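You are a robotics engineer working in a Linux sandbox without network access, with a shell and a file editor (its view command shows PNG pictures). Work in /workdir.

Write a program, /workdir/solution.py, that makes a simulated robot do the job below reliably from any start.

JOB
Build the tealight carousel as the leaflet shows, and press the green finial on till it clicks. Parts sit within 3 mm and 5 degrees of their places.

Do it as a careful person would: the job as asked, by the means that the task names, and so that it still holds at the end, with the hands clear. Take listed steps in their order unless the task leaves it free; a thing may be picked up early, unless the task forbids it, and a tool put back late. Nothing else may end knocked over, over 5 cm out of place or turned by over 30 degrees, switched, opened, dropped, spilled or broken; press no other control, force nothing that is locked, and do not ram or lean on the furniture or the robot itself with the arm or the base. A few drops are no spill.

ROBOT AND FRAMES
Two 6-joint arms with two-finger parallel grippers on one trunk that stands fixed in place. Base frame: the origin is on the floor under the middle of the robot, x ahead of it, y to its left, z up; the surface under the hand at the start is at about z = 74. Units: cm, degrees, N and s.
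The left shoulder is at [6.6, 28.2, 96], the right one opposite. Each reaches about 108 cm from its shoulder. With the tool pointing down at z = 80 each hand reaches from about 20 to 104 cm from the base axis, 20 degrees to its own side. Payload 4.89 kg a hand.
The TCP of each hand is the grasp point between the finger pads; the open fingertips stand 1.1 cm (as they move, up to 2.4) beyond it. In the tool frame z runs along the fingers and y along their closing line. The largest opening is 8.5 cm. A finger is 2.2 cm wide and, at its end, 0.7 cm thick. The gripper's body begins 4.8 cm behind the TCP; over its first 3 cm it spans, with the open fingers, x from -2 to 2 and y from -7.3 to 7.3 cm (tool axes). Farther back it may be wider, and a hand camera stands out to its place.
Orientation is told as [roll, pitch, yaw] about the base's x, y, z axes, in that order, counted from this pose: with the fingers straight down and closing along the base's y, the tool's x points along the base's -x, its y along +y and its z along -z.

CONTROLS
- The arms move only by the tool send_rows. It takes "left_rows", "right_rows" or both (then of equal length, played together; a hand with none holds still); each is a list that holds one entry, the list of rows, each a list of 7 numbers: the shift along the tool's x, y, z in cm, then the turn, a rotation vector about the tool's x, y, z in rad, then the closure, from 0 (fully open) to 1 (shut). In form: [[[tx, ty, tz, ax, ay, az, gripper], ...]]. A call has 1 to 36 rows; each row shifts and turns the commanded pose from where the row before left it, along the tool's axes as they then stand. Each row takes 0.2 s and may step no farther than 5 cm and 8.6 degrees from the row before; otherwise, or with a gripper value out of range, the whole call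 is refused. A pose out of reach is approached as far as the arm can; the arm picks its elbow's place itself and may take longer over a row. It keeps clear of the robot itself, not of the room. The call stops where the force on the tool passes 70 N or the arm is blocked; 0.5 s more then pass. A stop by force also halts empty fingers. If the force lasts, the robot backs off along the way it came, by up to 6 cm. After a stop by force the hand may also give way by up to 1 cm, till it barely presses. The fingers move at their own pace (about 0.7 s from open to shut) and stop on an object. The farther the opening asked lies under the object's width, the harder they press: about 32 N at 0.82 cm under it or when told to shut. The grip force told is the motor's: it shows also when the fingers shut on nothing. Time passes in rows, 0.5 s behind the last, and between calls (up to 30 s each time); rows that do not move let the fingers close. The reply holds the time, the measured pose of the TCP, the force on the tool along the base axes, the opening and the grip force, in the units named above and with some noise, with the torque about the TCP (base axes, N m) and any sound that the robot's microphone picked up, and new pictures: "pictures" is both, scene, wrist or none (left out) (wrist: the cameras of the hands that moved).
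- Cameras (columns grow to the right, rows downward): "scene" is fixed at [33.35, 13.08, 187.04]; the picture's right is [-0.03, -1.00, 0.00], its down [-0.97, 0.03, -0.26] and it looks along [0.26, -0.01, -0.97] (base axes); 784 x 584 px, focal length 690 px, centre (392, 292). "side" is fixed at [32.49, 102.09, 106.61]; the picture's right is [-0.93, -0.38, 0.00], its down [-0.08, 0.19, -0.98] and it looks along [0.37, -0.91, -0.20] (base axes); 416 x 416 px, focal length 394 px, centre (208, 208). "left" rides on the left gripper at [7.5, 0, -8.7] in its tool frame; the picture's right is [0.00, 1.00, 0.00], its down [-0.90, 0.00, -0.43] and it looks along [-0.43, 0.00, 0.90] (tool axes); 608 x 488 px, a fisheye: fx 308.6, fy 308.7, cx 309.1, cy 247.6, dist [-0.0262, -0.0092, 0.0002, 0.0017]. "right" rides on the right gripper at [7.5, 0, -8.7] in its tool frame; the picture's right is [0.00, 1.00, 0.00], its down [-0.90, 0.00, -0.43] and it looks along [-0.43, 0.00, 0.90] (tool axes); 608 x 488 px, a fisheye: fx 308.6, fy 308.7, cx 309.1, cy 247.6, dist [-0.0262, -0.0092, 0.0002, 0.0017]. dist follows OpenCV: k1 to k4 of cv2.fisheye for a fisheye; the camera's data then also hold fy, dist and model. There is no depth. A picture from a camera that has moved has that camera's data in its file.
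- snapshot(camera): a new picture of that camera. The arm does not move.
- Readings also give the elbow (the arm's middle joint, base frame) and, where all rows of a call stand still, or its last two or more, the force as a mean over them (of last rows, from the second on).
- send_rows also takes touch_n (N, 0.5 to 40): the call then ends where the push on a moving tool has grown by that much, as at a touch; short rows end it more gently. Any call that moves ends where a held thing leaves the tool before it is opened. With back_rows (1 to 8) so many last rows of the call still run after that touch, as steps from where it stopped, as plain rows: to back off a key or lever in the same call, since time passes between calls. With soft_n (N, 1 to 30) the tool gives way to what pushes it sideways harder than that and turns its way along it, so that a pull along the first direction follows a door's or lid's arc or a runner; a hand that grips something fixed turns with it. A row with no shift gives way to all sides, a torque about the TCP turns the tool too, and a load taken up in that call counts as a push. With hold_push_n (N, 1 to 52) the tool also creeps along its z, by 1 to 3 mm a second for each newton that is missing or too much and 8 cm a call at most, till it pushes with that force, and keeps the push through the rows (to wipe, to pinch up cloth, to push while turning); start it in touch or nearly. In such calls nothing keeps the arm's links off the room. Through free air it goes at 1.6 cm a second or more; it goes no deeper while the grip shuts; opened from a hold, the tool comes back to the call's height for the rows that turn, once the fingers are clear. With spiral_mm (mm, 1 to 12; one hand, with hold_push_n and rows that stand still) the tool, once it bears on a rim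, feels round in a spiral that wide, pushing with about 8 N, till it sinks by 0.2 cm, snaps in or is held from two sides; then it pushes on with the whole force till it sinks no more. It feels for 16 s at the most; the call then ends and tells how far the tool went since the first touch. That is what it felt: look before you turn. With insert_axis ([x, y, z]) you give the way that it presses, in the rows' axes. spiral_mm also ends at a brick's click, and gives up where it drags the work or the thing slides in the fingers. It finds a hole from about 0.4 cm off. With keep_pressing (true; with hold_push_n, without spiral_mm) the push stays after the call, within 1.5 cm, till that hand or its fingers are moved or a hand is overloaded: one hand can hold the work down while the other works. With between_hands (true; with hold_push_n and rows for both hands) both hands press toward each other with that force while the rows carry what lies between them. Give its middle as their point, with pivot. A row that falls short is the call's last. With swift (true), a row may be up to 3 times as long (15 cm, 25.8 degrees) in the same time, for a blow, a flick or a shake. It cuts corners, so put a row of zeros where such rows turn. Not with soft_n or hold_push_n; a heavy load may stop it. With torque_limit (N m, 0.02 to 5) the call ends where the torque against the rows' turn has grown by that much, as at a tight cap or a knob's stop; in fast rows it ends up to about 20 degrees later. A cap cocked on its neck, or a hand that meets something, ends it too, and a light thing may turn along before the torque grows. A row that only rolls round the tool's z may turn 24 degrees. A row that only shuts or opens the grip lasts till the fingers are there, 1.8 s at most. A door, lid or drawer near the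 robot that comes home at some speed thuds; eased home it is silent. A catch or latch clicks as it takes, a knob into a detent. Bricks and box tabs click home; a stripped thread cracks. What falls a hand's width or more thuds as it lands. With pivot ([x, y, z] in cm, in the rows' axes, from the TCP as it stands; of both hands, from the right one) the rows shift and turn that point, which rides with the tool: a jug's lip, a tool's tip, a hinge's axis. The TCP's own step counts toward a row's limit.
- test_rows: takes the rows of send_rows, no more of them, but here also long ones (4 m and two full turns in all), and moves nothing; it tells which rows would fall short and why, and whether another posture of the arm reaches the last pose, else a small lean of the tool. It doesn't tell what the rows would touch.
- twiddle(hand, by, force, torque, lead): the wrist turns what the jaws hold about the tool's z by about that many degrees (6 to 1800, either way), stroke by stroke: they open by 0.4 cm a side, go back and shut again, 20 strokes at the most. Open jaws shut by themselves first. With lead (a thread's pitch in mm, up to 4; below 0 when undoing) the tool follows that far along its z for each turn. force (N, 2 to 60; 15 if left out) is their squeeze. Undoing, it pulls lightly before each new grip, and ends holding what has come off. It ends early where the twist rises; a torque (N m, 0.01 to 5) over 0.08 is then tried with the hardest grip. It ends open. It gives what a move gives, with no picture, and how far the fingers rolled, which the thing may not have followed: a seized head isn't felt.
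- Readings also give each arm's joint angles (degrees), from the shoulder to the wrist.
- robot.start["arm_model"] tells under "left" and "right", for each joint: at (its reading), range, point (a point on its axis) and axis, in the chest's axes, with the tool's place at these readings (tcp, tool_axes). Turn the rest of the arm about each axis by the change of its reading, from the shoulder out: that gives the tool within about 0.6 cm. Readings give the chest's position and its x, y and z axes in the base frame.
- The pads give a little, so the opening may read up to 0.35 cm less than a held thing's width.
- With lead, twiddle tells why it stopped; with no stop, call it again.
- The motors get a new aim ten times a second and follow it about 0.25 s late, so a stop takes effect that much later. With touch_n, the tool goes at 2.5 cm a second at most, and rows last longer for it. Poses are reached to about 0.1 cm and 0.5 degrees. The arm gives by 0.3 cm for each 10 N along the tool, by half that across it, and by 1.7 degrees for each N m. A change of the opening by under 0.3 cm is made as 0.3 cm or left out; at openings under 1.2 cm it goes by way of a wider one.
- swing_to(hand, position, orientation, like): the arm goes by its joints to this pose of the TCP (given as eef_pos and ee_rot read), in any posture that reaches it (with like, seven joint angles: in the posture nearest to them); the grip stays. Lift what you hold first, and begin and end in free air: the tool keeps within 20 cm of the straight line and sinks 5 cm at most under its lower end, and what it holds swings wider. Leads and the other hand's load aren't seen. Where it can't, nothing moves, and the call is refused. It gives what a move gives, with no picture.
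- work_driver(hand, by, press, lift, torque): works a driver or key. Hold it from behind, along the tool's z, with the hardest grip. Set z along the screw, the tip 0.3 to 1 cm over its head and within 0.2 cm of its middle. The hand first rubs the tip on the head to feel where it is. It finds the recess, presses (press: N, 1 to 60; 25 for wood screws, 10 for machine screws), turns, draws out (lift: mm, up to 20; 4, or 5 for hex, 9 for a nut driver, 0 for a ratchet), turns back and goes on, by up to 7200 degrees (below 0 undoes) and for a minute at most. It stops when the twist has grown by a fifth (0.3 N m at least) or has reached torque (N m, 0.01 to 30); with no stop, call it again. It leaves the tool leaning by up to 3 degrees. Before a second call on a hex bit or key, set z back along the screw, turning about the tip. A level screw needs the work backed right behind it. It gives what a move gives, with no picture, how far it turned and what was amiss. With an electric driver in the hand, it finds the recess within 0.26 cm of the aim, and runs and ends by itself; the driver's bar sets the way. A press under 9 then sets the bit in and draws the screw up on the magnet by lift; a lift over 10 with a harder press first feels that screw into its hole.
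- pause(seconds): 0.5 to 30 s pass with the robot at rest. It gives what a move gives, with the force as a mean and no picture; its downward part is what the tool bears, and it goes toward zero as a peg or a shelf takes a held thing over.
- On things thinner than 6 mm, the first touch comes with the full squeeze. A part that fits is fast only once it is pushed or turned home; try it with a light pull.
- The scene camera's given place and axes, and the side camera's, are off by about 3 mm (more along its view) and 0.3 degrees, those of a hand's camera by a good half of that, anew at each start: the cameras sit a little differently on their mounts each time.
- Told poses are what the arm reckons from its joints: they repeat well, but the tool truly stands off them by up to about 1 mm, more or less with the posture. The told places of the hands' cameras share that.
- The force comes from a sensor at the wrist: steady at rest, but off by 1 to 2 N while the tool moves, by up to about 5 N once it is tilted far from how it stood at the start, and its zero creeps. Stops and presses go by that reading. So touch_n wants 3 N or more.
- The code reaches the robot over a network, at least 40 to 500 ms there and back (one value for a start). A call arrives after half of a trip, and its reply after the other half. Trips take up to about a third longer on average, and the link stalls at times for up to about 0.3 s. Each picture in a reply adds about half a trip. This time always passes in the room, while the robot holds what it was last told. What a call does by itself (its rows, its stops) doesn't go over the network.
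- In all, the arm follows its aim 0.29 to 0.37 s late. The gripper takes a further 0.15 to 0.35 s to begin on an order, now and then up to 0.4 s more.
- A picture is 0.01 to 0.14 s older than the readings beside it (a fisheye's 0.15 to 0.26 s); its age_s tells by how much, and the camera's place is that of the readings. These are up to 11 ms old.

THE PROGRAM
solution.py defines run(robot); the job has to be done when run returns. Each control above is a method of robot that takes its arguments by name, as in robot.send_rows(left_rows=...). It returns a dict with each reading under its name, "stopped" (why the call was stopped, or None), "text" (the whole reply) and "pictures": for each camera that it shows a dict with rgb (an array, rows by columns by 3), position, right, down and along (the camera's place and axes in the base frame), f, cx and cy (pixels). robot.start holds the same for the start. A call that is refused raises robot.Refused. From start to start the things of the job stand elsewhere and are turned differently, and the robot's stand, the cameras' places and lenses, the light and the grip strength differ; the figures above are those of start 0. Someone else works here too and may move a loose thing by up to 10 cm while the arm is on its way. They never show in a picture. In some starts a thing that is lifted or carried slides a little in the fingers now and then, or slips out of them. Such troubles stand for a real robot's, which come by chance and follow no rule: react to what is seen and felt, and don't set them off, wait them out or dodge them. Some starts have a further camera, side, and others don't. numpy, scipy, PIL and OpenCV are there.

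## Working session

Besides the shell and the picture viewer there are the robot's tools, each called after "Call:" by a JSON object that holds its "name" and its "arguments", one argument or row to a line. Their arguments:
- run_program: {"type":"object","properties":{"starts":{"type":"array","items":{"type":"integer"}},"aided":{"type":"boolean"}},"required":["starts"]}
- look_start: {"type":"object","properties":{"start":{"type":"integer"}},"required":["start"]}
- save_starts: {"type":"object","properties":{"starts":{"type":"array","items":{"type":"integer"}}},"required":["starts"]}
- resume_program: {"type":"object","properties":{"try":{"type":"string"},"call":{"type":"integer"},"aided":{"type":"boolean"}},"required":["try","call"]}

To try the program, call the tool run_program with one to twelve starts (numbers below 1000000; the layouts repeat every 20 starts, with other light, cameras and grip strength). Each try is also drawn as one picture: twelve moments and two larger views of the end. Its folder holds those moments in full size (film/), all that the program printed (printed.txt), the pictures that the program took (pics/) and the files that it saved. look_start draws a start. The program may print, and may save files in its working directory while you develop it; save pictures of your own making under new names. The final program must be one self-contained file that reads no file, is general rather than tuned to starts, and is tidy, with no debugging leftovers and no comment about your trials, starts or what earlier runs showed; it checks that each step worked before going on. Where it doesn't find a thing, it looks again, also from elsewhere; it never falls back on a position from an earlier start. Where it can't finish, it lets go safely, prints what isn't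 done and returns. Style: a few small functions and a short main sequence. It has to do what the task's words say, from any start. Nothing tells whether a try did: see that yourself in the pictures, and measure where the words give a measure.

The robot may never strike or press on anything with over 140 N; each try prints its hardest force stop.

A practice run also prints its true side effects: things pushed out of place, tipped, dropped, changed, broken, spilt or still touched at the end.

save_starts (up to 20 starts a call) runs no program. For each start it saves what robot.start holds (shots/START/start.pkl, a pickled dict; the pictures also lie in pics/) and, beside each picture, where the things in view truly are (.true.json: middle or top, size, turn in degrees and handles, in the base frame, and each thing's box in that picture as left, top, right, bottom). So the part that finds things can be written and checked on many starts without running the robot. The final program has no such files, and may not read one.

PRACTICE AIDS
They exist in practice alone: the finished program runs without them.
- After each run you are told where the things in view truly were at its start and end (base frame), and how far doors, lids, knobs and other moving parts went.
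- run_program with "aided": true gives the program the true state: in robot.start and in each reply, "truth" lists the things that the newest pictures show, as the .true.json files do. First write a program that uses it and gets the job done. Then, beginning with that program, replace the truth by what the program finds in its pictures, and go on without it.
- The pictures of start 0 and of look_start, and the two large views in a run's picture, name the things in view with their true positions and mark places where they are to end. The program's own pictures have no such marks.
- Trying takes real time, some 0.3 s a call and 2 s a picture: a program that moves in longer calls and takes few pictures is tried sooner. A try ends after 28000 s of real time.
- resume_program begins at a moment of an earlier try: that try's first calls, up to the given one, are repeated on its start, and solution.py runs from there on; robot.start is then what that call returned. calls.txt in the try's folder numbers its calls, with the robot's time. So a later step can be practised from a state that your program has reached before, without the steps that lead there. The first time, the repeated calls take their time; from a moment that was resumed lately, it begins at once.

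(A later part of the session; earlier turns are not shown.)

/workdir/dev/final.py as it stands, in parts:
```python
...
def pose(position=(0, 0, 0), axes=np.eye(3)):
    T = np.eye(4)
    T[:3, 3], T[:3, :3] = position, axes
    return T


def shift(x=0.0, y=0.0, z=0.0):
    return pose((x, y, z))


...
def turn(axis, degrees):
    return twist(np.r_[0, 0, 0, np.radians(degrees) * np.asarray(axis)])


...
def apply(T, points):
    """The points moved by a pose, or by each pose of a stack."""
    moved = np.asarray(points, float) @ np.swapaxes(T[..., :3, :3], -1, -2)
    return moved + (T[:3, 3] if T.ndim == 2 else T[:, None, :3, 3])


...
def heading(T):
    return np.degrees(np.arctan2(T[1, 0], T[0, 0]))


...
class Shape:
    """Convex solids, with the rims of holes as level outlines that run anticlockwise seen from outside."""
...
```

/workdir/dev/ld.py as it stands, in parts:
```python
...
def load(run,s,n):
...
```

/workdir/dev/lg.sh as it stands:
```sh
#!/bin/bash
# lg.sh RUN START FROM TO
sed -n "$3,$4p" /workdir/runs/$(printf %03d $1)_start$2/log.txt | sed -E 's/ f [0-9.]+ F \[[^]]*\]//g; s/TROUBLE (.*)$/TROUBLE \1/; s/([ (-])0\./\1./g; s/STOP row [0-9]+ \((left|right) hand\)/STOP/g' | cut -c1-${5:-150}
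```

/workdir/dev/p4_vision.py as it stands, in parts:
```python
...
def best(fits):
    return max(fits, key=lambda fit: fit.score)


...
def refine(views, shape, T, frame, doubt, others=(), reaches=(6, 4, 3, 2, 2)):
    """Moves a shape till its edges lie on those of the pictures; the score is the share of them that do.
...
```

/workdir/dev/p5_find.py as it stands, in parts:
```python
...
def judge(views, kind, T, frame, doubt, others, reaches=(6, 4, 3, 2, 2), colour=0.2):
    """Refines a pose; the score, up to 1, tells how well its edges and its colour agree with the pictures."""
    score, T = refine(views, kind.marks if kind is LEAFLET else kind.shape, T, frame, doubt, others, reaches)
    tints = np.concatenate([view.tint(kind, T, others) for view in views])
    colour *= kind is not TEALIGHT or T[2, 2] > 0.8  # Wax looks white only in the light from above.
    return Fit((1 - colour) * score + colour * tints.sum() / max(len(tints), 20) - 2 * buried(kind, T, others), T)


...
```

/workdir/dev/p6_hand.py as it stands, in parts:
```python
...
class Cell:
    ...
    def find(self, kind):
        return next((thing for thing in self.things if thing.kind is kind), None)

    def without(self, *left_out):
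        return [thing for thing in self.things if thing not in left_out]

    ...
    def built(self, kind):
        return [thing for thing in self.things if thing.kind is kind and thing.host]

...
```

Call:
{"name": "run_program", "arguments": {
  "starts": [0,4,5,9,10,11]
}}

```text
start 0: the program ran to its end; ended at 1295 s after 608 calls; force stops 0; side effects: none; picture: runs/045_start0/film.png
truly, at the start (base frame, cm): carousel base middle [63.8, 7.8, 76.0], turned -86.0 degrees; tealight middle [40.6, 22.2, 75.1], turned -24.0 degrees; tealight middle [68.1, 24.7, 75.1], turned 98.0 degrees; tealight middle [80.8, 14.9, 75.1], turned 24.0 degrees; tealight middle [47.6, 10.2, 75.1], turned 122.0 degrees; green mast middle [59.7, 36.8, 80.3], turned 74.0 degrees; brass spindle middle [60.2, 23.4, 77.5], turned -126.0 degrees; red hub middle [37.9, 13.5, 75.3], turned -176.0 degrees; wooden vane middle [55.9, -9.3, 75.1], turned 3.0 degrees; wooden vane middle [83.3, -6.9, 75.1], turned -20.0 degrees; wooden vane middle [84.3, -19.7, 75.1], turned -119.0 degrees; wooden vane middle [35.5, -2.3, 75.1], turned -13.0 degrees; wooden vane middle [46.1, -20.5, 75.1], turned -114.0 degrees; wooden vane middle [48.6, -32.6, 75.1], turned 111.0 degrees; green finial middle [52.1, -17.1, 74.9], turned -34.0 degrees; vane holder middle [65.5, -19.1, 75.4], turned -87.0 degrees
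truly, at the end (base frame, cm): carousel base middle [63.8, 7.8, 76.0], turned -86.0 degrees; tealight middle [59.4, 2.8, 76.9], turned -36.0 degrees; tealight middle [68.1, 12.8, 76.9], turned 88.0 degrees; tealight middle [58.8, 12.1, 76.9], turned 9.0 degrees; tealight middle [68.7, 3.5, 76.9], turned 124.0 degrees; green mast middle [63.8, 7.8, 81.5], turned 58.0 degrees; brass spindle middle [63.8, 7.8, 89.0], turned -134.0 degrees; red hub middle [63.7, 7.8, 90.0], turned -176.0 degrees; wooden vane middle [67.3, 2.4, 91.0], turned -56.0 degrees; wooden vane middle [60.9, 2.0, 91.0], turned -116.0 degrees; wooden vane middle [70.2, 8.2, 91.0], turned 4.0 degrees; wooden vane middle [60.2, 13.1, 91.0], turned 124.0 degrees; wooden vane middle [57.3, 7.4, 91.0], turned -176.0 degrees; wooden vane middle [66.6, 13.6, 91.5], turned 64.0 degrees; green finial middle [63.8, 7.8, 93.1], turned -126.0 degrees; pink tablet middle [31.9, -57.0, 79.0], turned -90.0 degrees
truly, parts that move: window handle turns from 0 (shut) to 90 (open) degrees: 0 at the start, 0 to 0 on the way, 0 at the end
layout 0 height -0.3 noted 0
Trouble: forced drop ('tealight', 2).
Trouble: forced drop ('mast', 0).
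Trouble: forced drop ('spindle', 0).
Trouble: forced drop ('hub', 0).
Trouble: the vane slipped out of the right hand.
Trouble: forced drop ('vane', 1).
Trouble: forced drop ('vane', 5).
Trouble: forced drop ('finial', 0).
The carousel is built, and the finial has clicked on.

start 4: the program ran to its end; ended at 1315 s after 661 calls; force stops 0; side effects: none; picture: runs/045_start4/film.png
truly, at the start (base frame, cm): carousel base middle [66.1, 15.7, 76.0], turned -77.0 degrees; tealight middle [80.6, 33.1, 75.1], turned -101.0 degrees; tealight middle [62.1, 38.6, 75.1], turned -15.0 degrees; tealight middle [48.1, 36.5, 75.1], turned 26.0 degrees; tealight middle [74.3, 44.7, 75.1], turned -170.0 degrees; green mast middle [74.0, 38.2, 80.3], turned 91.0 degrees; brass spindle middle [63.9, 32.8, 77.5], turned -45.0 degrees; red hub middle [41.0, 4.0, 75.3], turned -88.0 degrees; wooden vane middle [51.4, 6.4, 75.1], turned -100.0 degrees; wooden vane middle [55.0, -20.7, 75.1], turned -93.0 degrees; wooden vane middle [73.0, -12.2, 76.5], turned 0.0 degrees; wooden vane middle [91.3, 12.7, 75.1], turned 39.0 degrees; wooden vane middle [76.5, -37.4, 75.1], turned -48.0 degrees; wooden vane middle [61.0, -36.6, 75.1], turned -107.0 degrees; green finial middle [74.7, -22.7, 74.9], turned -103.0 degrees; mast holder middle [74.1, 35.4, 75.3], turned -89.0 degrees
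truly, at the end (base frame, cm): carousel base middle [66.1, 15.7, 76.0], turned -77.0 degrees; tealight middle [69.6, 21.3, 76.9], turned -103.0 degrees; tealight middle [60.5, 19.3, 76.9], turned -34.0 degrees; tealight middle [71.8, 12.2, 76.9], turned 10.0 degrees; tealight middle [62.6, 10.1, 76.9], turned 164.0 degrees; green mast middle [66.1, 15.7, 81.5], turned 63.0 degrees; brass spindle middle [66.1, 15.7, 89.0], turned -61.0 degrees; red hub middle [66.1, 15.7, 90.0], turned -77.0 degrees; wooden vane middle [67.5, 9.4, 91.0], turned -77.0 degrees; wooden vane middle [70.8, 20.1, 91.0], turned 43.0 degrees; wooden vane middle [59.9, 17.6, 91.0], turned 163.0 degrees; wooden vane middle [61.4, 11.3, 91.0], turned -137.0 degrees; wooden vane middle [64.7, 22.0, 91.0], turned 103.0 degrees; wooden vane middle [72.3, 13.8, 91.0], turned -17.0 degrees; green finial middle [66.1, 15.7, 93.1], turned -73.0 degrees; pink tablet middle [36.9, -52.0, 79.0], turned -90.0 degrees
layout 4 height 0.35 noted 0
Trouble: forced drop ('tealight', 2).
Trouble: forced drop ('mast', 0).
Trouble: forced drop ('spindle', 0).
Trouble: forced drop ('hub', 0).
Trouble: forced drop ('vane', 1).
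Trouble: forced drop ('vane', 5).
Trouble: forced drop ('finial', 0).
The carousel is built, and the finial has clicked on.

start 5: the program ran to its end; ended at 1456 s after 700 calls; force stops 0; side effects: none; picture: runs/045_start5/film.png
truly, at the start (base frame, cm): carousel base middle [66.3, 2.5, 76.0], turned -93.0 degrees; tealight middle [55.8, 25.6, 75.1], turned -104.0 degrees; tealight middle [73.0, 27.3, 75.1], turned 41.0 degrees; tealight middle [49.4, 20.1, 75.1], turned 69.0 degrees; tealight middle [42.1, 33.2, 75.1], turned -153.0 degrees; green mast middle [65.8, 29.2, 80.3], turned 92.0 degrees; brass spindle middle [88.0, 5.8, 77.5], turned -123.0 degrees; red hub middle [88.8, -0.7, 75.3], turned -164.0 degrees; wooden vane middle [46.8, 11.0, 75.1], turned 137.0 degrees; wooden vane middle [47.6, 0.0, 75.1], turned 141.0 degrees; wooden vane middle [82.6, -43.0, 75.1], turned -17.0 degrees; wooden vane middle [40.6, -11.5, 75.1], turned -142.0 degrees; wooden vane middle [55.8, -19.6, 75.1], turned 55.0 degrees; wooden vane middle [87.8, -19.3, 75.1], turned 58.0 degrees; green finial middle [76.1, -11.9, 74.9], turned 157.0 degrees; vane holder middle [67.2, -24.5, 75.4], turned -90.0 degrees
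truly, at the end (base frame, cm): carousel base middle [66.3, 2.5, 76.0], turned -93.0 degrees; tealight middle [61.9, 7.4, 76.9], turned -122.0 degrees; tealight middle [70.8, -2.4, 76.9], turned 25.0 degrees; tealight middle [71.2, 6.9, 76.9], turned 62.0 degrees; tealight middle [61.4, -2.0, 76.9], turned 175.0 degrees; green mast middle [66.3, 2.5, 81.5], turned 59.0 degrees; brass spindle middle [66.3, 2.5, 89.0], turned -112.0 degrees; red hub middle [66.3, 2.6, 90.0], turned -152.0 degrees; wooden vane middle [60.9, 6.0, 91.0], turned 148.0 degrees; wooden vane middle [66.0, -3.9, 91.0], turned -92.0 degrees; wooden vane middle [60.6, -0.4, 91.0], turned -152.0 degrees; wooden vane middle [71.7, -0.9, 91.0], turned -32.0 degrees; wooden vane middle [72.0, 5.5, 91.0], turned 28.0 degrees; wooden vane middle [66.6, 9.0, 91.0], turned 88.0 degrees; green finial middle [66.3, 2.5, 93.1], turned -53.0 degrees; pink tablet middle [36.9, -62.0, 79.0], turned -90.0 degrees
layout 5 height 1.5 noted 1
Trouble: forced drop ('tealight', 2).
Trouble: forced drop ('mast', 0).
Trouble: forced drop ('spindle', 0).
Trouble: forced drop ('hub', 0).
Trouble: forced drop ('vane', 1).
Trouble: the vane slipped out of the right hand.
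Trouble: forced drop ('vane', 5).
Trouble: forced drop ('finial', 0).
The carousel is built, and the finial has clicked on.

start 9: the program ran to its end; ended at 1220 s after 587 calls; force stops 0; side effects: none; picture: runs/045_start9/film.png
truly, at the start (base frame, cm): carousel base middle [76.5, 8.4, 76.0], turned -82.0 degrees; tealight middle [70.1, 47.1, 75.1], turned -111.0 degrees; tealight middle [62.3, 30.6, 75.1], turned -128.0 degrees; tealight middle [61.2, 12.1, 75.1], turned -133.0 degrees; tealight middle [56.1, 19.2, 75.1], turned -27.0 degrees; green mast middle [74.6, 35.5, 80.3], turned 79.0 degrees; brass spindle middle [74.4, 24.1, 77.5], turned 63.0 degrees; red hub middle [54.8, -5.0, 75.3], turned 133.0 degrees; wooden vane middle [46.1, 13.3, 75.1], turned 155.0 degrees; wooden vane middle [85.7, -16.8, 75.1], turned -153.0 degrees; wooden vane middle [57.5, -37.7, 75.1], turned -20.0 degrees; wooden vane middle [58.1, -20.4, 75.1], turned -48.0 degrees; wooden vane middle [60.7, -31.7, 75.1], turned 143.0 degrees; wooden vane middle [86.0, -30.8, 75.1], turned -120.0 degrees; green finial middle [91.5, -6.6, 74.9], turned -86.0 degrees; vane holder middle [72.2, -19.5, 75.4], turned -90.0 degrees
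truly, at the end (base frame, cm): carousel base middle [76.5, 8.4, 76.0], turned -82.0 degrees; tealight middle [81.9, 4.5, 76.9], turned -148.0 degrees; tealight middle [72.6, 3.2, 76.9], turned -149.0 degrees; tealight middle [71.1, 12.4, 76.9], turned -126.0 degrees; tealight middle [80.4, 13.7, 76.9], turned -35.0 degrees; green mast middle [76.5, 8.4, 81.5], turned 60.0 degrees; brass spindle middle [76.5, 8.4, 89.0], turned 64.0 degrees; red hub middle [76.5, 8.4, 90.0], turned 158.0 degrees; wooden vane middle [82.5, 6.0, 91.0], turned -22.0 degrees; wooden vane middle [77.4, 2.0, 91.0], turned -82.0 degrees; wooden vane middle [70.5, 10.9, 91.5], turned 158.0 degrees; wooden vane middle [71.4, 4.5, 91.0], turned -142.0 degrees; wooden vane middle [75.7, 14.8, 91.0], turned 98.0 degrees; wooden vane middle [81.6, 12.4, 91.0], turned 38.0 degrees; green finial middle [76.5, 8.4, 93.1], turned 164.0 degrees; pink tablet middle [41.9, -57.0, 79.0], turned -90.0 degrees
layout 9 height -0.3 noted 1
Trouble: forced drop ('tealight', 2).
Trouble: forced drop ('mast', 0).
Trouble: forced drop ('spindle', 0).
Trouble: forced drop ('hub', 0).
Trouble: forced drop ('vane', 1).
Trouble: forced drop ('vane', 5).
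Trouble: forced drop ('finial', 0).
The carousel is built, and the finial has clicked on.

start 10: the program ran to its end; ended at 1832 s after 760 calls; force stops 0; side effects: none; picture: runs/045_start10/film.png
truly, at the start (base frame, cm): carousel base middle [65.2, 8.8, 76.0], turned 7.0 degrees; tealight middle [82.3, -0.5, 75.1], turned 65.0 degrees; tealight middle [49.6, 10.9, 75.1], turned -145.0 degrees; tealight middle [80.4, 7.2, 75.1], turned 0.0 degrees; tealight middle [58.5, 42.3, 75.1], turned -112.0 degrees; green mast middle [67.9, 36.8, 80.3], turned 83.0 degrees; brass spindle middle [73.5, 25.3, 77.5], turned -165.0 degrees; red hub middle [40.2, -12.2, 75.3], turned 124.0 degrees; wooden vane middle [59.9, -25.7, 75.1], turned -24.0 degrees; wooden vane middle [42.6, -0.2, 75.1], turned -136.0 degrees; wooden vane middle [57.3, -36.6, 75.1], turned 81.0 degrees; wooden vane middle [80.4, -26.7, 75.1], turned 150.0 degrees; wooden vane middle [74.0, -40.8, 75.1], turned 79.0 degrees; wooden vane middle [93.8, -2.2, 75.1], turned -32.0 degrees; green finial middle [55.7, -8.9, 74.9], turned -82.0 degrees; vane holder middle [67.6, -20.7, 75.4], turned -89.0 degrees
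truly, at the end (base frame, cm): carousel base middle [65.2, 8.8, 76.0], turned 7.0 degrees; tealight middle [60.1, 12.9, 76.9], turned 62.0 degrees; tealight middle [69.3, 14.0, 76.9], turned -137.0 degrees; tealight middle [70.5, 4.7, 76.9], turned -9.0 degrees; tealight middle [61.2, 3.6, 76.9], turned -149.0 degrees; green mast middle [65.2, 8.8, 81.5], turned 76.0 degrees; brass spindle middle [65.2, 8.8, 89.0], turned -179.0 degrees; red hub middle [65.2, 8.8, 90.0], turned 157.0 degrees; wooden vane middle [71.2, 6.2, 91.0], turned -23.0 degrees; wooden vane middle [66.0, 2.4, 91.0], turned -83.0 degrees; wooden vane middle [64.5, 15.1, 91.0], turned 97.0 degrees; wooden vane middle [70.4, 12.6, 91.0], turned 37.0 degrees; wooden vane middle [60.1, 4.9, 91.0], turned -143.0 degrees; wooden vane middle [62.2, 6.2, 77.1], turned 129.0 degrees; green finial middle [55.7, -8.9, 74.9], turned -82.0 degrees; pink tablet middle [36.9, -57.0, 79.0], turned -90.0 degrees
layout 10 height 0.35 noted 0
Trouble: the tealight is not where it was.
Trouble: forced drop ('tealight', 2).
Trouble: forced drop ('mast', 0).
Trouble: forced drop ('spindle', 0).
Trouble: forced drop ('hub', 0).
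Trouble: forced drop ('vane', 1).
Trouble: the vane could not be gripped where it lay.
Trouble: the vane could not be gripped where it lay.
Trouble: forced drop ('vane', 5).
Trouble: the vane could not be gripped where it lay.
Trouble: the right hand did not get hold of the vane.
Trouble: the vane could not be gripped where it lay.
Trouble: the vane could not be gripped where it lay.
Trouble: the vane could not be gripped where it lay.
Trouble: the vane could not be gripped where it lay.
Trouble: the vane could not be gripped where it lay.
Trouble: the vane could not be gripped where it lay.
Not done: 1 x vane, 1 x finial, the finial's click

start 11: the program ran to its end; ended at 1897 s after 763 calls; force stops 0; side effects: none; picture: runs/045_start11/film.png
truly, at the start (base frame, cm): carousel base middle [66.3, 18.7, 76.0], turned -87.0 degrees; tealight middle [64.6, 51.8, 75.1], turned -115.0 degrees; tealight middle [40.8, 18.3, 75.1], turned -157.0 degrees; tealight middle [53.5, 3.8, 75.1], turned 126.0 degrees; tealight middle [37.6, 38.1, 75.1], turned 167.0 degrees; green mast middle [67.9, 40.7, 80.3], turned 81.0 degrees; brass spindle middle [58.4, 34.7, 77.5], turned -171.0 degrees; red hub middle [47.1, 31.1, 75.3], turned -89.0 degrees; wooden vane middle [39.9, 1.0, 75.1], turned 14.0 degrees; wooden vane middle [69.0, -0.7, 76.5], turned 6.0 degrees; wooden vane middle [51.0, -21.4, 75.1], turned -106.0 degrees; wooden vane middle [84.9, -17.0, 75.1], turned -9.0 degrees; wooden vane middle [64.7, -33.7, 75.1], turned 164.0 degrees; wooden vane middle [56.5, -27.3, 75.1], turned -102.0 degrees; green finial middle [88.6, 14.9, 74.9], turned -51.0 degrees; vane holder middle [63.9, -8.2, 75.4], turned -84.0 degrees
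truly, at the end (base frame, cm): carousel base middle [66.3, 18.7, 76.0], turned -87.0 degrees; tealight middle [61.3, 23.1, 76.9], turned -133.0 degrees; tealight middle [70.6, 23.7, 76.9], turned -140.0 degrees; tealight middle [61.9, 13.7, 76.9], turned 144.0 degrees; tealight middle [71.2, 14.4, 76.9], turned 138.0 degrees; green mast middle [66.3, 18.7, 81.5], turned 74.0 degrees; brass spindle middle [66.3, 18.7, 89.0], turned 152.0 degrees; red hub middle [66.3, 18.7, 90.0], turned -87.0 degrees; wooden vane middle [60.5, 21.6, 91.0], turned 153.0 degrees; wooden vane middle [71.6, 22.3, 91.0], turned 33.0 degrees; wooden vane middle [66.7, 12.3, 91.0], turned -87.0 degrees; wooden vane middle [65.9, 25.2, 91.0], turned 93.0 degrees; wooden vane middle [60.9, 15.2, 91.0], turned -147.0 degrees; wooden vane middle [72.0, 15.8, 91.0], turned -27.0 degrees; green finial middle [66.3, 18.7, 93.1], turned -29.0 degrees; pink tablet middle [31.9, -47.0, 79.0], turned -90.0 degrees
layout 11 height 1.5 noted 1
Trouble: the tealight slipped out of the left hand.
Trouble: forced drop ('tealight', 2).
Trouble: forced drop ('mast', 0).
Trouble: the spindle slipped out of the left hand.
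Trouble: forced drop ('spindle', 0).
Trouble: forced drop ('hub', 0).
Trouble: forced drop ('vane', 1).
Trouble: the vane slipped out of the right hand.
Trouble: forced drop ('vane', 5).
Trouble: the vane does not sit right.
Trouble: the finial is not where it was.
Trouble: forced drop ('finial', 0).
The carousel is built, and the finial has clicked on.
```

```bash
cd /workdir/dev; for s in 0 9; do echo == $s; for v in 1 5; do awk -v p="DROP .'vane', $v" '$0~p{f=1} f{print; n++} n>19{exit}' ../runs/045_start$s/log.txt | sed -E 's/ f [0-9.]+ F \[[^]]*\]//g; s/left t=.*\] right t=[^]]*\]//; s/([ (-])0\./\1./g' | cut -c1-130 | grep -v "^[0-9]* \(pick\|taken\|side\|held\|measure tealight\)"; done; done; echo; echo == last of 0; tail -12 ../runs/045_start0/log.txt | cut -c1-130
```

```text
== 0
183 DROP ('vane', 1) -.3
184 TROUBLE  forced drop ('vane', 1)  
185 measure base .90 (63.78 7.86 74.13) yaw 93.8 tilt .2 d [ .02  .01 -.01]
186 measure hub .84 (63.74 7.80 88.88) yaw 122.0 tilt .3 d [-.   -.04  .  ]
187 freeseat vane .1
188 freeseat vane .16
189 freeseat vane .87
190 freeseat vane .07
191 freeseat vane .11
194 measure vane .71 (64.76 6.24 91.46) yaw -58.0 tilt 1.9 d [ .01  .01 -.03]
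195 install vane 1 t=705.5
196 moved []
197 survey {}
198 locate vane .88 (62.90 6.00 91.55) yaw -118.3 tilt .7
199 peg [0.92 .82] 1.0
200 install vane 2 t=724.2
201 locate vane .90 (31.11 -1.05 74.51) yaw -13.5 tilt 89.8
202 peg [0.91 .71] .0
277 DROP ('vane', 5) -.3
278 TROUBLE  forced drop ('vane', 5)  
279 measure base .86 (63.84 7.82 74.14) yaw 93.4 tilt .1 d [0.03 .03 .  ]
280 measure hub .83 (63.75 7.83 88.89) yaw -55.7 tilt .3 d [-.02  .01  .  ]
281 freeseat vane .97
282 measure vane .95 (62.71 9.38 91.49) yaw 123.6 tilt 1.8 d [0.08 .07 .  ]
283 measure vane .90 (64.61 9.63 91.51) yaw 63.6 tilt .9 d [ .16 -.01  .03]
284 measure vane .91 (64.79 6.30 91.48) yaw -56.7 tilt 2.1 d [-.    .14 -.02]
285 measure vane .91 (61.89 7.71 91.48) yaw -176.5 tilt 1.6 d [ .09  .11 -.01]
286 measure vane .90 (65.63 7.92 91.50) yaw 3.6 tilt 2.2 d [-.01 -.    .01]
287 install vane 5 t=1138.5
288 locate vane .86 (62.99 6.14 91.46) yaw -116.7 tilt 1.1
289 peg [0.91 .75] 1.0
290 install finial 0 t=1146.4
291 locate finial .96 (50.75 -16.09 74.94) yaw 148.2 tilt 89.5
293 measure finial .99 (50.74 -16.12 74.88) yaw 149.6 tilt 89.6 d [-.01 -.04 -.06]
295 handover 1.7 left w 1.78 final True tilt 45 in-part 0 at [43. 19. 81.]
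== 9
164 DROP ('vane', 1) -.3
165 TROUBLE  forced drop ('vane', 1)  
166 measure base .70 (76.51 8.50 74.06) yaw 8.8 tilt .8 d [0.01 .06 .  ]
167 measure hub .88 (76.50 8.40 88.73) yaw 96.8 tilt .2 d [-.04 -.13  .01]
168 freeseat vane .16
169 freeseat vane .07
170 freeseat vane .09
171 freeseat vane .89
172 freeseat vane .17
176 measure vane .86 (78.52 7.44 91.34) yaw -22.9 tilt 1.7 d [ .4  -.02  .01]
177 install vane 1 t=643.6
178 moved []
179 survey {}
180 locate vane .76 (76.84 6.66 91.31) yaw -83.5 tilt 1.3
181 peg [0.72 .66] 1.0
182 install vane 2 t=664.2
183 locate vane .90 (55.17 -16.89 74.42) yaw -48.2 tilt 90.2
266 DROP ('vane', 5) -.3
267 TROUBLE  forced drop ('vane', 5)  
268 measure base .74 (76.57 8.54 74.06) yaw 7.9 tilt .3 d [-.01  .02  .01]
269 measure hub .78 (76.50 8.53 88.79) yaw -21.7 tilt .5 d [-.01  .    .01]
270 freeseat vane .88
271 measure vane .84 (75.04 7.39 91.38) yaw -142.1 tilt 1.9 d [ .3   .24 -.01]
272 measure vane .91 (74.68 9.24 91.40) yaw 157.5 tilt .4 d [-.06  .79 -.01]
273 measure vane .87 (76.28 10.34 91.40) yaw 97.6 tilt 1.8 d [ .04 -.03 -.02]
274 measure vane .93 (76.78 6.67 91.37) yaw -82.8 tilt 2.0 d [ .08  .05 -.01]
275 measure vane .81 (78.31 7.75 91.38) yaw -22.3 tilt 2.6 d [ .14 -.03  .01]
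276 install vane 5 t=1100.8
277 locate vane .82 (77.93 9.65 91.40) yaw 37.4 tilt 1.1
278 peg [0.87 .72] 1.0
279 install finial 0 t=1108.0
280 locate finial .94 (91.49 -4.82 74.87) yaw 95.3 tilt 89.9
282 measure finial .95 (91.40 -4.58 74.88) yaw 96.5 tilt 89.6 d [-.09  .24  .02]
284 measure base .66 (76.62 8.49 74.13) yaw 29.6 tilt .2 d [ .06 -.02  .06]
285 measure hub .51 (76.50 8.55 88.84) yaw .0 tilt .6 d [-.05  .15 -.02]

== last of 0
319 press left t=1275.0 gap 0.0 f 21.8 F [-0.1, -0.1, 11.3]  -0.04 0.09 0.16 | -0.5 -0.1 -0.2 False
320 press left t=1276.2 gap 0.0 f 22.2 F [-0.1, 0.2, 15.8]  -0.02 0.02 0.16 | -0.6 -0.1 -0.2 False
321 press left t=1277.3 gap 0.0 f 21.9 F [-0.6, -0.2, 15.7] heard: snap  -0.03 0.10 0.22 | -0.5 -0.1 -0.2 True
322 pressed left t=1280.7 gap 0.0 f 26.4 F [-0.3, -0.2, -0.4]  [' snap', ' thud']
323 measure base 0.89 (63.74 7.81 74.15) yaw 93.2 tilt 0.7 d [-0.01  0.    0.  ]
324 measure hub 0.91 (63.71 7.81 88.86) yaw -55.6 tilt 0.3 d [-0.04 -0.1  -0.  ]
325 measure vane 0.86 (62.68 9.36 91.46) yaw 123.5 tilt 1.9 d [0.   0.01 0.01]
326 measure vane 0.82 (64.59 9.66 91.46) yaw 63.3 tilt 1.1 d [0.02 0.   0.02]
327 measure vane 0.92 (64.79 6.29 91.47) yaw -56.5 tilt 1.8 d [0.01 0.   0.01]
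328 measure vane 0.92 (61.88 7.70 91.47) yaw -176.3 tilt 1.3 d [ 0.01 -0.01 -0.01]
329 measure vane 0.91 (65.64 7.91 91.47) yaw 3.7 tilt 2.3 d [ 0.02 -0.01  0.03]
330 measure vane 0.95 (62.96 6.15 91.46) yaw -116.7 tilt 1.2 d [ 0.01 -0.01 -0.03]
```

```bash
cd /workdir/dev; awk -v p="DROP .'vane', 5" '$0~p{f=1} f{print; n++}' ../runs/045_start10/log.txt | sed -E 's/ f [0-9.]+ F \[[^]]*\]//g; s/left t=.*\] right t=[^]]*\]//; s/([ (-])0\./\1./g' | cut -c1-140 | grep -v "^[0-9]* \(side\|held\|measure\|freeseat\|moved\|survey\|peg\)" | head -70
```

```text
327 DROP ('vane', 5) .35
328 TROUBLE  forced drop ('vane', 5)  
341 install vane 5 t=1376.1
344 locate vane .64 (65.61 3.30 77.54) yaw 127.8 tilt 39.5
345 tumbled vane .51 (64.80 2.78 79.56) yaw 122.1 tilt 16.8
347 TROUBLE  the vane could not be gripped where it lay  
358 install vane 5 t=1452.0
361 locate vane .60 (65.20 4.16 77.54) yaw 128.0 tilt 39.0
362 tumbled vane .70 (65.12 2.76 77.32) yaw 128.0 tilt 118.8
364 pick 18.7 right w .8 final False tilt 61 in-part 180 at [65.  3. 77.]
366 missed right t=1506.1 gap .0 
367 TROUBLE  the right hand did not get hold of the vane  
380 install vane 5 t=1528.9
383 locate vane .70 (65.26 2.60 78.59) yaw 126.5 tilt .6
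384 tumbled vane .76 (65.19 2.70 76.55) yaw 128.4 tilt 116.8
386 TROUBLE  the vane could not be gripped where it lay  
399 install vane 5 t=1581.2
402 locate vane .69 (65.30 2.63 78.60) yaw 127.1 tilt .6
403 tumbled vane .75 (65.14 2.69 76.63) yaw 128.3 tilt 116.4
405 TROUBLE  the vane could not be gripped where it lay  
415 install vane 5 t=1625.3
418 locate vane .63 (65.53 3.21 77.50) yaw 124.6 tilt 39.3
419 tumbled vane .83 (65.15 2.76 76.72) yaw 128.7 tilt 116.3
421 TROUBLE  the vane could not be gripped where it lay  
433 install vane 5 t=1685.5
436 locate vane .56 (64.81 2.72 76.94) yaw 124.2 tilt 131.5
437 tumbled vane .79 (65.15 2.77 76.75) yaw 128.8 tilt 116.2
439 TROUBLE  the vane could not be gripped where it lay  
452 install vane 5 t=1744.6
455 locate vane .67 (65.42 2.91 77.09) yaw 127.1 tilt 166.8
456 tumbled vane .73 (65.15 2.70 76.64) yaw 128.4 tilt 116.1
458 TROUBLE  the vane could not be gripped where it lay  
471 install vane 5 t=1800.0
472 locate vane .58 (65.19 4.15 77.54) yaw 128.1 tilt 39.2
473 tumbled vane .73 (65.17 2.74 76.67) yaw 128.6 tilt 115.8
475 TROUBLE  the vane could not be gripped where it lay  
```

```bash
cd /workdir/dev; cat ld.py dbg.py; cat t50.py; ./lg.sh 45 0 262 283 120
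```

```text
"""load a logged view with its cell"""
from p7_plan import *
import pickle, glob
np.set_printoptions(precision=2,suppress=True,linewidth=200)
K={k.name:k for k in STOCK}
def load(run,s,n):
    d=pickle.load(open(f'/workdir/runs/{run:03d}_start{s}'+f'/ov/{n:03d}.pkl','rb'))
    cell=Cell.__new__(Cell); cell.scene_error=np.eye(4); cell.wall=d.get('wall',99.6); cell.cloth=d.get('cloth',np.zeros((0,3)))
    cell.things=[Thing(K[k],T) for k,T,_ in d['things']]
    for t,(_,_,h) in zip(cell.things,d['things']): t.host=None if h is None else cell.things[h]
    cell.hands=[]
    for name,tool,gap,joints,grip,width,held in d['hands']:
        h=Hand.__new__(Hand); h.name,h.side,h.tool,h.gap,h.joints,h.grip,h.width=name,SIDES[name],tool,gap,joints,grip,width
        h.held=None if held is None else cell.things[held]; h.opening=gap; h.whim=0; h.glare=0; h.trail=np.array([np.eye(4)]*2); cell.hands.append(h)
    hand=next((h for h in cell.hands if h.name==d['hand']),None)
    screens=hand.figures()[:2]+cell.other(hand).figures() if hand else sum((h.figures() for h in cell.hands),[])
    cell.first=[View(l,c,cell.other(hand).figures()[:2],cell.other(hand)) for l,c,_,_ in d.get('first',[])]
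    return cell,View(d['lens'],d['camera'],screens,hand),hand
"""debug log: compact lines into log.txt, overlay crops into ov/, views into views/"""
from p7_plan import *
import os, pickle, time
np.set_printoptions(precision=2,suppress=True,linewidth=200)
N=[0]; T0=time.process_time()
def six(T): v=untwist(T); v[3:]=np.degrees(v[3:]); return ' '.join(f'{x:.2f}' for x in v[:3])+' | '+' '.join(f'{x:.1f}' for x in v[3:])
def where(T): return f'({T[0,3]:.2f} {T[1,3]:.2f} {T[2,3]:.2f}) yaw {heading(T):.1f} tilt {angle(T[:3,2],Z):.1f}'
def crop(view,shape,T,label):
    c=view.project(apply(T,shape.middle)); half=int(np.clip(1.5*shape.radius*view.scale(apply(T,shape.middle)),50,240)); k=400/(2*half)
    im=cv2.warpAffine(view.lens['rgb'],np.c_[k*np.eye(2),200-k*c],(400,400),flags=cv2.INTER_CUBIC)
    for p in view.outline(shape,T,[])[1]: cv2.circle(im,tuple(int(x) for x in np.round((p-c)*k+200)),1,(0,0,255),-1)
    cv2.putText(im,label,(3,14),0,.5,(255,0,0),1); return im
def log(tag,view,*a):
    views=view if isinstance(view,list) else [view]; view=views[-1]
    N[0]+=1; n=N[0]; os.makedirs('ov',exist_ok=True); t=f'{n} {tag}'
    for x in a:
        if isinstance(x,Hand): t+=f" {x.name} t={x.reply['clock']} gap {x.gap} f {x.reply[x.name+'_finger_force']} F {x.reply[x.name+'_force']}"+(f" STOP {x.reply['stopped'][11:].replace('the force on the tool changed by as much','touch')[:26]}" if x.reply['stopped'] else '')+(f' at {x.tool[:3,3].round(0)}' if tag=='TROUBLE' else '')+''.join(' '+l for l in x.reply.get('text','').split('\n') if l.startswith('heard'))
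    if tag=='survey':
        im=cv2.resize(view.lens['rgb'],None,fx=2,fy=2)
        for th in a[0]:
            for p in view.outline(th.kind.shape,th.pose,[])[1]: cv2.circle(im,(int(2*p[0]+1),int(2*p[1]+1)),0,(0,0,255),-1)
        cv2.imwrite(f'ov/{n:03d}.png',im[...,::-1]); t+=' '+str({k.name[:3]:sum(th.kind is k for th in a[0]) for k in STOCK if sum(th.kind is k for th in a[0])!=STOCK[k]})
    elif a and isinstance(a[0],Fit):
        fit,kind=a[:2]; t+=f' {kind.name} {fit.score:.2f} '
        if tag=='held': t+='d '+six(inv(a[3]@shift(z=1.3))@fit.pose@inv(a[2])@a[3]@shift(z=1.3))
        elif tag!='neighbour' or fit.score>.65: t+=where(fit.pose)+(f' d {apply(fit.pose,kind.shape.middle)-apply(a[2],kind.shape.middle)}' if len(a)>2 else '')
        if view: cv2.imwrite(f'ov/{n:03d}.png',np.hstack([crop(v,kind.shape,fit.pose,t[:45]) for v in views])[...,::-1])
    elif a and isinstance(a[0],Plan):
        p=a[0]; t+=f' {p.cost:.1f}'+(f' {p.hand.name} w {p.grip.width} final {p.grip.final} tilt {angle((p.pose@p.grip.tool)[:3,2],-Z):.0f} in-part {angle(p.grip.tool[:3,2],-Z):.0f} at {p.pose[:3,3].round(0)}' if p.hand else '')
    elif tag in ('taken','rim'): t+=' err '+six(inv(a[1])@a[0].tool)
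    else: t+=' '+' '.join(six(x) if isinstance(x,np.ndarray) and x.shape==(4,4) else '' if isinstance(x,Hand) else str(x) for x in a)
    if tag=='install':
        import sys; cell=sys._getframe(1).f_locals.get('cell'); t+=f' t={max(h.reply["clock"] for h in cell.hands)}'
        pickle.dump(dict(wall=cell.wall,cloth=cell.cloth,err=cell.scene_error,hands=[(h.camera,h.calibrations,h.opening,h.grip,h.width,h.held and cell.things.index(h.held)) for h in cell.hands],
            things=[(th.kind.name,th.pose,cell.things.index(th.host) if th.host in cell.things else None) for th in cell.things]),open(f'ov/{n:03d}.state','wb'))
    if view is not None:
        import sys; cell=sys._getframe(1).f_locals.get('cell')
        pickle.dump(dict(first=[(v.lens,v.camera,v.hand.name,[(None if s in BALLS.values() else 1,T) for s,T in v.screens]) for v in views[:-1]],wall=cell.wall,cloth=cell.cloth,lens={k:v for k,v in view.lens.items()},camera=view.camera,hand=view.hand and view.hand.name,
            hands=[(h.name,h.tool,h.gap,h.joints,h.grip,h.width,h.held and cell.things.index(h.held)) for h in cell.hands],
            things=[(th.kind.name,th.pose,cell.things.index(th.host) if th.host in cell.things else None) for th in cell.things]),open(f'ov/{n:03d}.pkl','wb'))
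    with open('log.txt','a') as f: f.write(t+'\n')
from p7_plan import *
import json
from PIL import Image
np.set_printoptions(precision=2,suppress=True,linewidth=200)
D='/workdir/runs/042_start111/pics/'
def view(n,gap=OPEN):
    d=json.load(open(D+n+'.json')); d['rgb']=np.array(Image.open(D+n+'.png').convert('RGB'))
    cam=pose(d['position'],Rotation.from_matrix(np.c_[d['right'],d['down'],d['along']]).as_matrix())
    h=Hand.__new__(Hand); h.name=n.split('_')[1]; h.side=SIDES[h.name]; h.tool=cam@inv(CAMERA); h.gap=gap; h.joints=np.nan_to_num(joints_for(h.side,h.tool)[0]); h.glare=0
    h.camera,h.calibrations=CAL.get(h.name,CAMERA),[]
    v=h.view(d); CAL[h.name]=h.camera
    return v
CAL={}
cell=Cell.__new__(Cell); cell.hands=[]; cell.things=[]
def add(k,T,host=None):
    t=Thing(k,T); t.host=host; cell.things.append(t); return t
base=add(BASE,shift(66.3,18.7,74)@turn(Z,-87))
for r in RINGS: add(TEALIGHT,base.pose@r,base)
mast=add(MAST,base.pose@shift(z=1.8),base); sp=add(SPINDLE,mast.pose@shift(z=9.7),mast); hub=add(HUB,sp.pose@shift(z=3.2),sp)
for h in HOLES: add(VANE,hub.pose@h,hub)
others=list(cell.things); seat=cell.seats(FINIAL)[0]
def show(tag,f):
    o=inv(seat)@f.pose; print(tag,round(f.score,2),o[:3,3],'tilt',round(angle(o[:3,2],Z),1))
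V={n:view(n) for n in ('564_right','568_right','572_right','579_left','582_left')}
V['561_right']=view('561_right',2.48)
if __name__=='__main__':
    for n,v in V.items():
        show(n+' measure',judge([v],FINIAL,seat,pose(seat[:3,3]),(.1,.1,.1,1,1,3),others))
        show('   hub',Fit(*(lambda f:(f.score,f.pose@shift(z=2.85)))(judge([v],HUB,hub.pose,pose(hub.pose[:3,3]),(.1,.1,.03,.3,.3,.1),cell.without(hub)))))
    mid=apply(seat,FINIAL.shape.middle)
    for a,b in (('564_right','568_right'),('579_left','582_left')):
        show(a+' identify',identify([V[a]],FINIAL,resting_poses(FINIAL,mid,others)+list(cell.seats(FINIAL)),3,others))
        print(likeliest_point([V[a],V[b]],FINIAL,others,mid)-mid)
        show(' tumbled',find_tumbled([V[a],V[b]],FINIAL,mid,others))
        show(' both',judge([V[a],V[b]],FINIAL,seat,pose(mid),FLAT,others,colour=.5))
262 peg [0.99 .75] .0
263 pick 4.9 right w .2 final False tilt 31 in-part 120 at [ 50. -37.  75.]
264 measure vane .91 (50.23 -36.96 74.53) yaw 111.7 tilt 90.1 d [ .03 -.1  -.04]
265 taken right t=1064.5 gap .23 err -.07 .02 -.00 | .3 -.1 -.4
266 handover 1.7 left w .78 final True tilt 60 in-part 0 at [ 38. -20.  81.]
267 held vane .75 d .02 .00 .03 | .1 .2 .0
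268 peg [0.72 .57] .5
269 taken left t=1090.4 gap .81 err -.01 .02 -.01 | .1 .1 -.1
270 measure base .94 (63.79 7.78 74.11) yaw 93.8 tilt .1 d [0.04 .04 .02]
271 measure hub .94 (63.73 7.82 88.87) yaw 124.0 tilt .6 d [ .02 -.01 -.04]
272 measure base .93 (63.81 7.79 74.13) yaw 93.6 tilt .1 d [0.02 .01 .02]
273 measure hub .93 (63.74 7.79 88.89) yaw 123.6 tilt .3 d [-.02 -.03 -.  ]
274 side hub .94 (63.75 7.77 88.58) yaw 123.6 tilt .3 d [ .   -.01 -.3 ]
275 held vane .81 d -.03 -.00 -.15 | .5 -.2 .4
276 peg [0.79 .7 ] 1.0
277 DROP ('vane', 5) -.3
278 TROUBLE left t=1133.9 gap 1.48 at [65. 11. 96.] right t=1126.0 gap 8.53 at [ 33. -58. 106.] forced drop ('vane', 5) 
279 measure base .86 (63.84 7.82 74.14) yaw 93.4 tilt .1 d [0.03 .03 .  ]
280 measure hub .83 (63.75 7.83 88.89) yaw -55.7 tilt .3 d [-.02  .01  .  ]
281 freeseat vane .97
282 measure vane .95 (62.71 9.38 91.49) yaw 123.6 tilt 1.8 d [0.08 .07 .  ]
283 measure vane .90 (64.61 9.63 91.51) yaw 63.6 tilt .9 d [ .16 -.01  .03]
```

```bash
cd /workdir/runs; for f in 01[3-9]_start*/log.txt 02[4-8]_start*/log.txt; do grep -B1 "slipped out" $f | grep -v "slipped\|^--" | awk '{print $2}'; done | sort | uniq -c
```

```text
     14 handover
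     37 taken
```

```bash
cd /workdir/dev; cat > t51.py <<'E'
from ld import *
for s,n in ((0,279),(9,268)):
    cell,view,hand=load(45,s,n)
    hub=cell.find(HUB); vanes=cell.built(VANE); others=cell.without(*vanes)
    solids = [apply(inv(hub.pose) @ vane.pose, solid) for vane in vanes for solid in VANE.shape.solids[::2]]
    shape = Shape(solids, pitch=0.3)
    print(s, round(heading(hub.pose)), [round(heading(v.pose)) for v in vanes])
    for yaw in range(-180,180,60):
        f=best(refine([view], shape, hub.pose @ turn(Z, yaw+d), hub.pose, (0.1, 0.1, 0.1, 0.5, 0.5, 3), others, (6, 4, 2)) for d in (-4,0,4))
        print('  yaw',yaw,round(f.score,2),round(heading(inv(hub.pose)@f.pose),1))
    for h in HOLES:
        seat=hub.pose@h
        out=[]
        for z in (0,.25,.5,.75):
            f=judge([view],VANE,seat@shift(z=z),seat,(.05,.05,.02,1,1,1),[t for t in cell.things if t.kind is not VANE])
            out.append(round(f.score,2))
        f=judge([view],VANE,seat,seat,(.05,.05,.3,1,1,1),[t for t in cell.things if t.kind is not VANE])
        print('  seat',round(heading(seat)),out,round(f.score,2),(inv(seat)@f.pose)[:3,3])
E
python t51.py
```

```text
0 124 [-56, -117, 122, 3, -178]
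  yaw -180 0.79 -179.7
  yaw -120 0.71 -119.6
  yaw -60 0.63 -59.6
  yaw 0 0.64 0.3
  yaw 60 0.7 60.2
  yaw 120 0.67 120.6
  seat 124 [np.float64(0.94), np.float64(0.92), np.float64(0.93), np.float64(0.88)] 0.94 [ 0.06 -0.02  0.  ]
  seat -176 [np.float64(0.91), np.float64(0.87), np.float64(0.85), np.float64(0.84)] 0.91 [ 0.02 -0.04 -0.04]
  seat -116 [np.float64(0.98), np.float64(0.94), np.float64(0.88), np.float64(0.79)] 0.98 [ 0.01  0.03 -0.18]
  seat -56 [np.float64(0.9), np.float64(0.86), np.float64(0.85), np.float64(0.86)] 0.91 [ 0.05  0.07 -0.31]
  seat 4 [np.float64(0.94), np.float64(0.92), np.float64(0.91), np.float64(0.87)] 0.92 [ 0.06  0.02 -0.09]
  seat 64 [np.float64(0.9), np.float64(0.85), np.float64(0.84), np.float64(0.86)] 0.84 [0.13 0.03 0.4 ]
9 97 [-22, -79, -143, 36, 96]
  yaw -180 0.56 -178.8
  yaw -120 0.64 -118.9
  yaw -60 0.55 -58.9
  yaw 0 0.54 1.2
  yaw 60 0.44 61.1
  yaw 120 0.56 121.2
  seat 97 [np.float64(0.86), np.float64(0.82), np.float64(0.83), np.float64(0.53)] 0.86 [0.03 0.04 0.03]
  seat 157 [np.float64(0.91), np.float64(0.86), np.float64(0.87), np.float64(0.87)] 0.86 [0.11 0.02 0.35]
  seat -143 [np.float64(0.86), np.float64(0.77), np.float64(0.76), np.float64(0.79)] 0.85 [ 0.03 -0.01 -0.12]
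  seat -83 [np.float64(0.94), np.float64(0.88), np.float64(0.92), np.float64(0.72)] 0.94 [ 0.02  0.05 -0.06]
  seat -23 [np.float64(0.82), np.float64(0.76), np.float64(0.8), np.float64(0.82)] 0.82 [ 0.03  0.01 -0.03]
  seat 37 [np.float64(0.84), np.float64(0.81), np.float64(0.84), np.float64(0.65)] 0.85 [ 0.04  0.05 -0.06]
```

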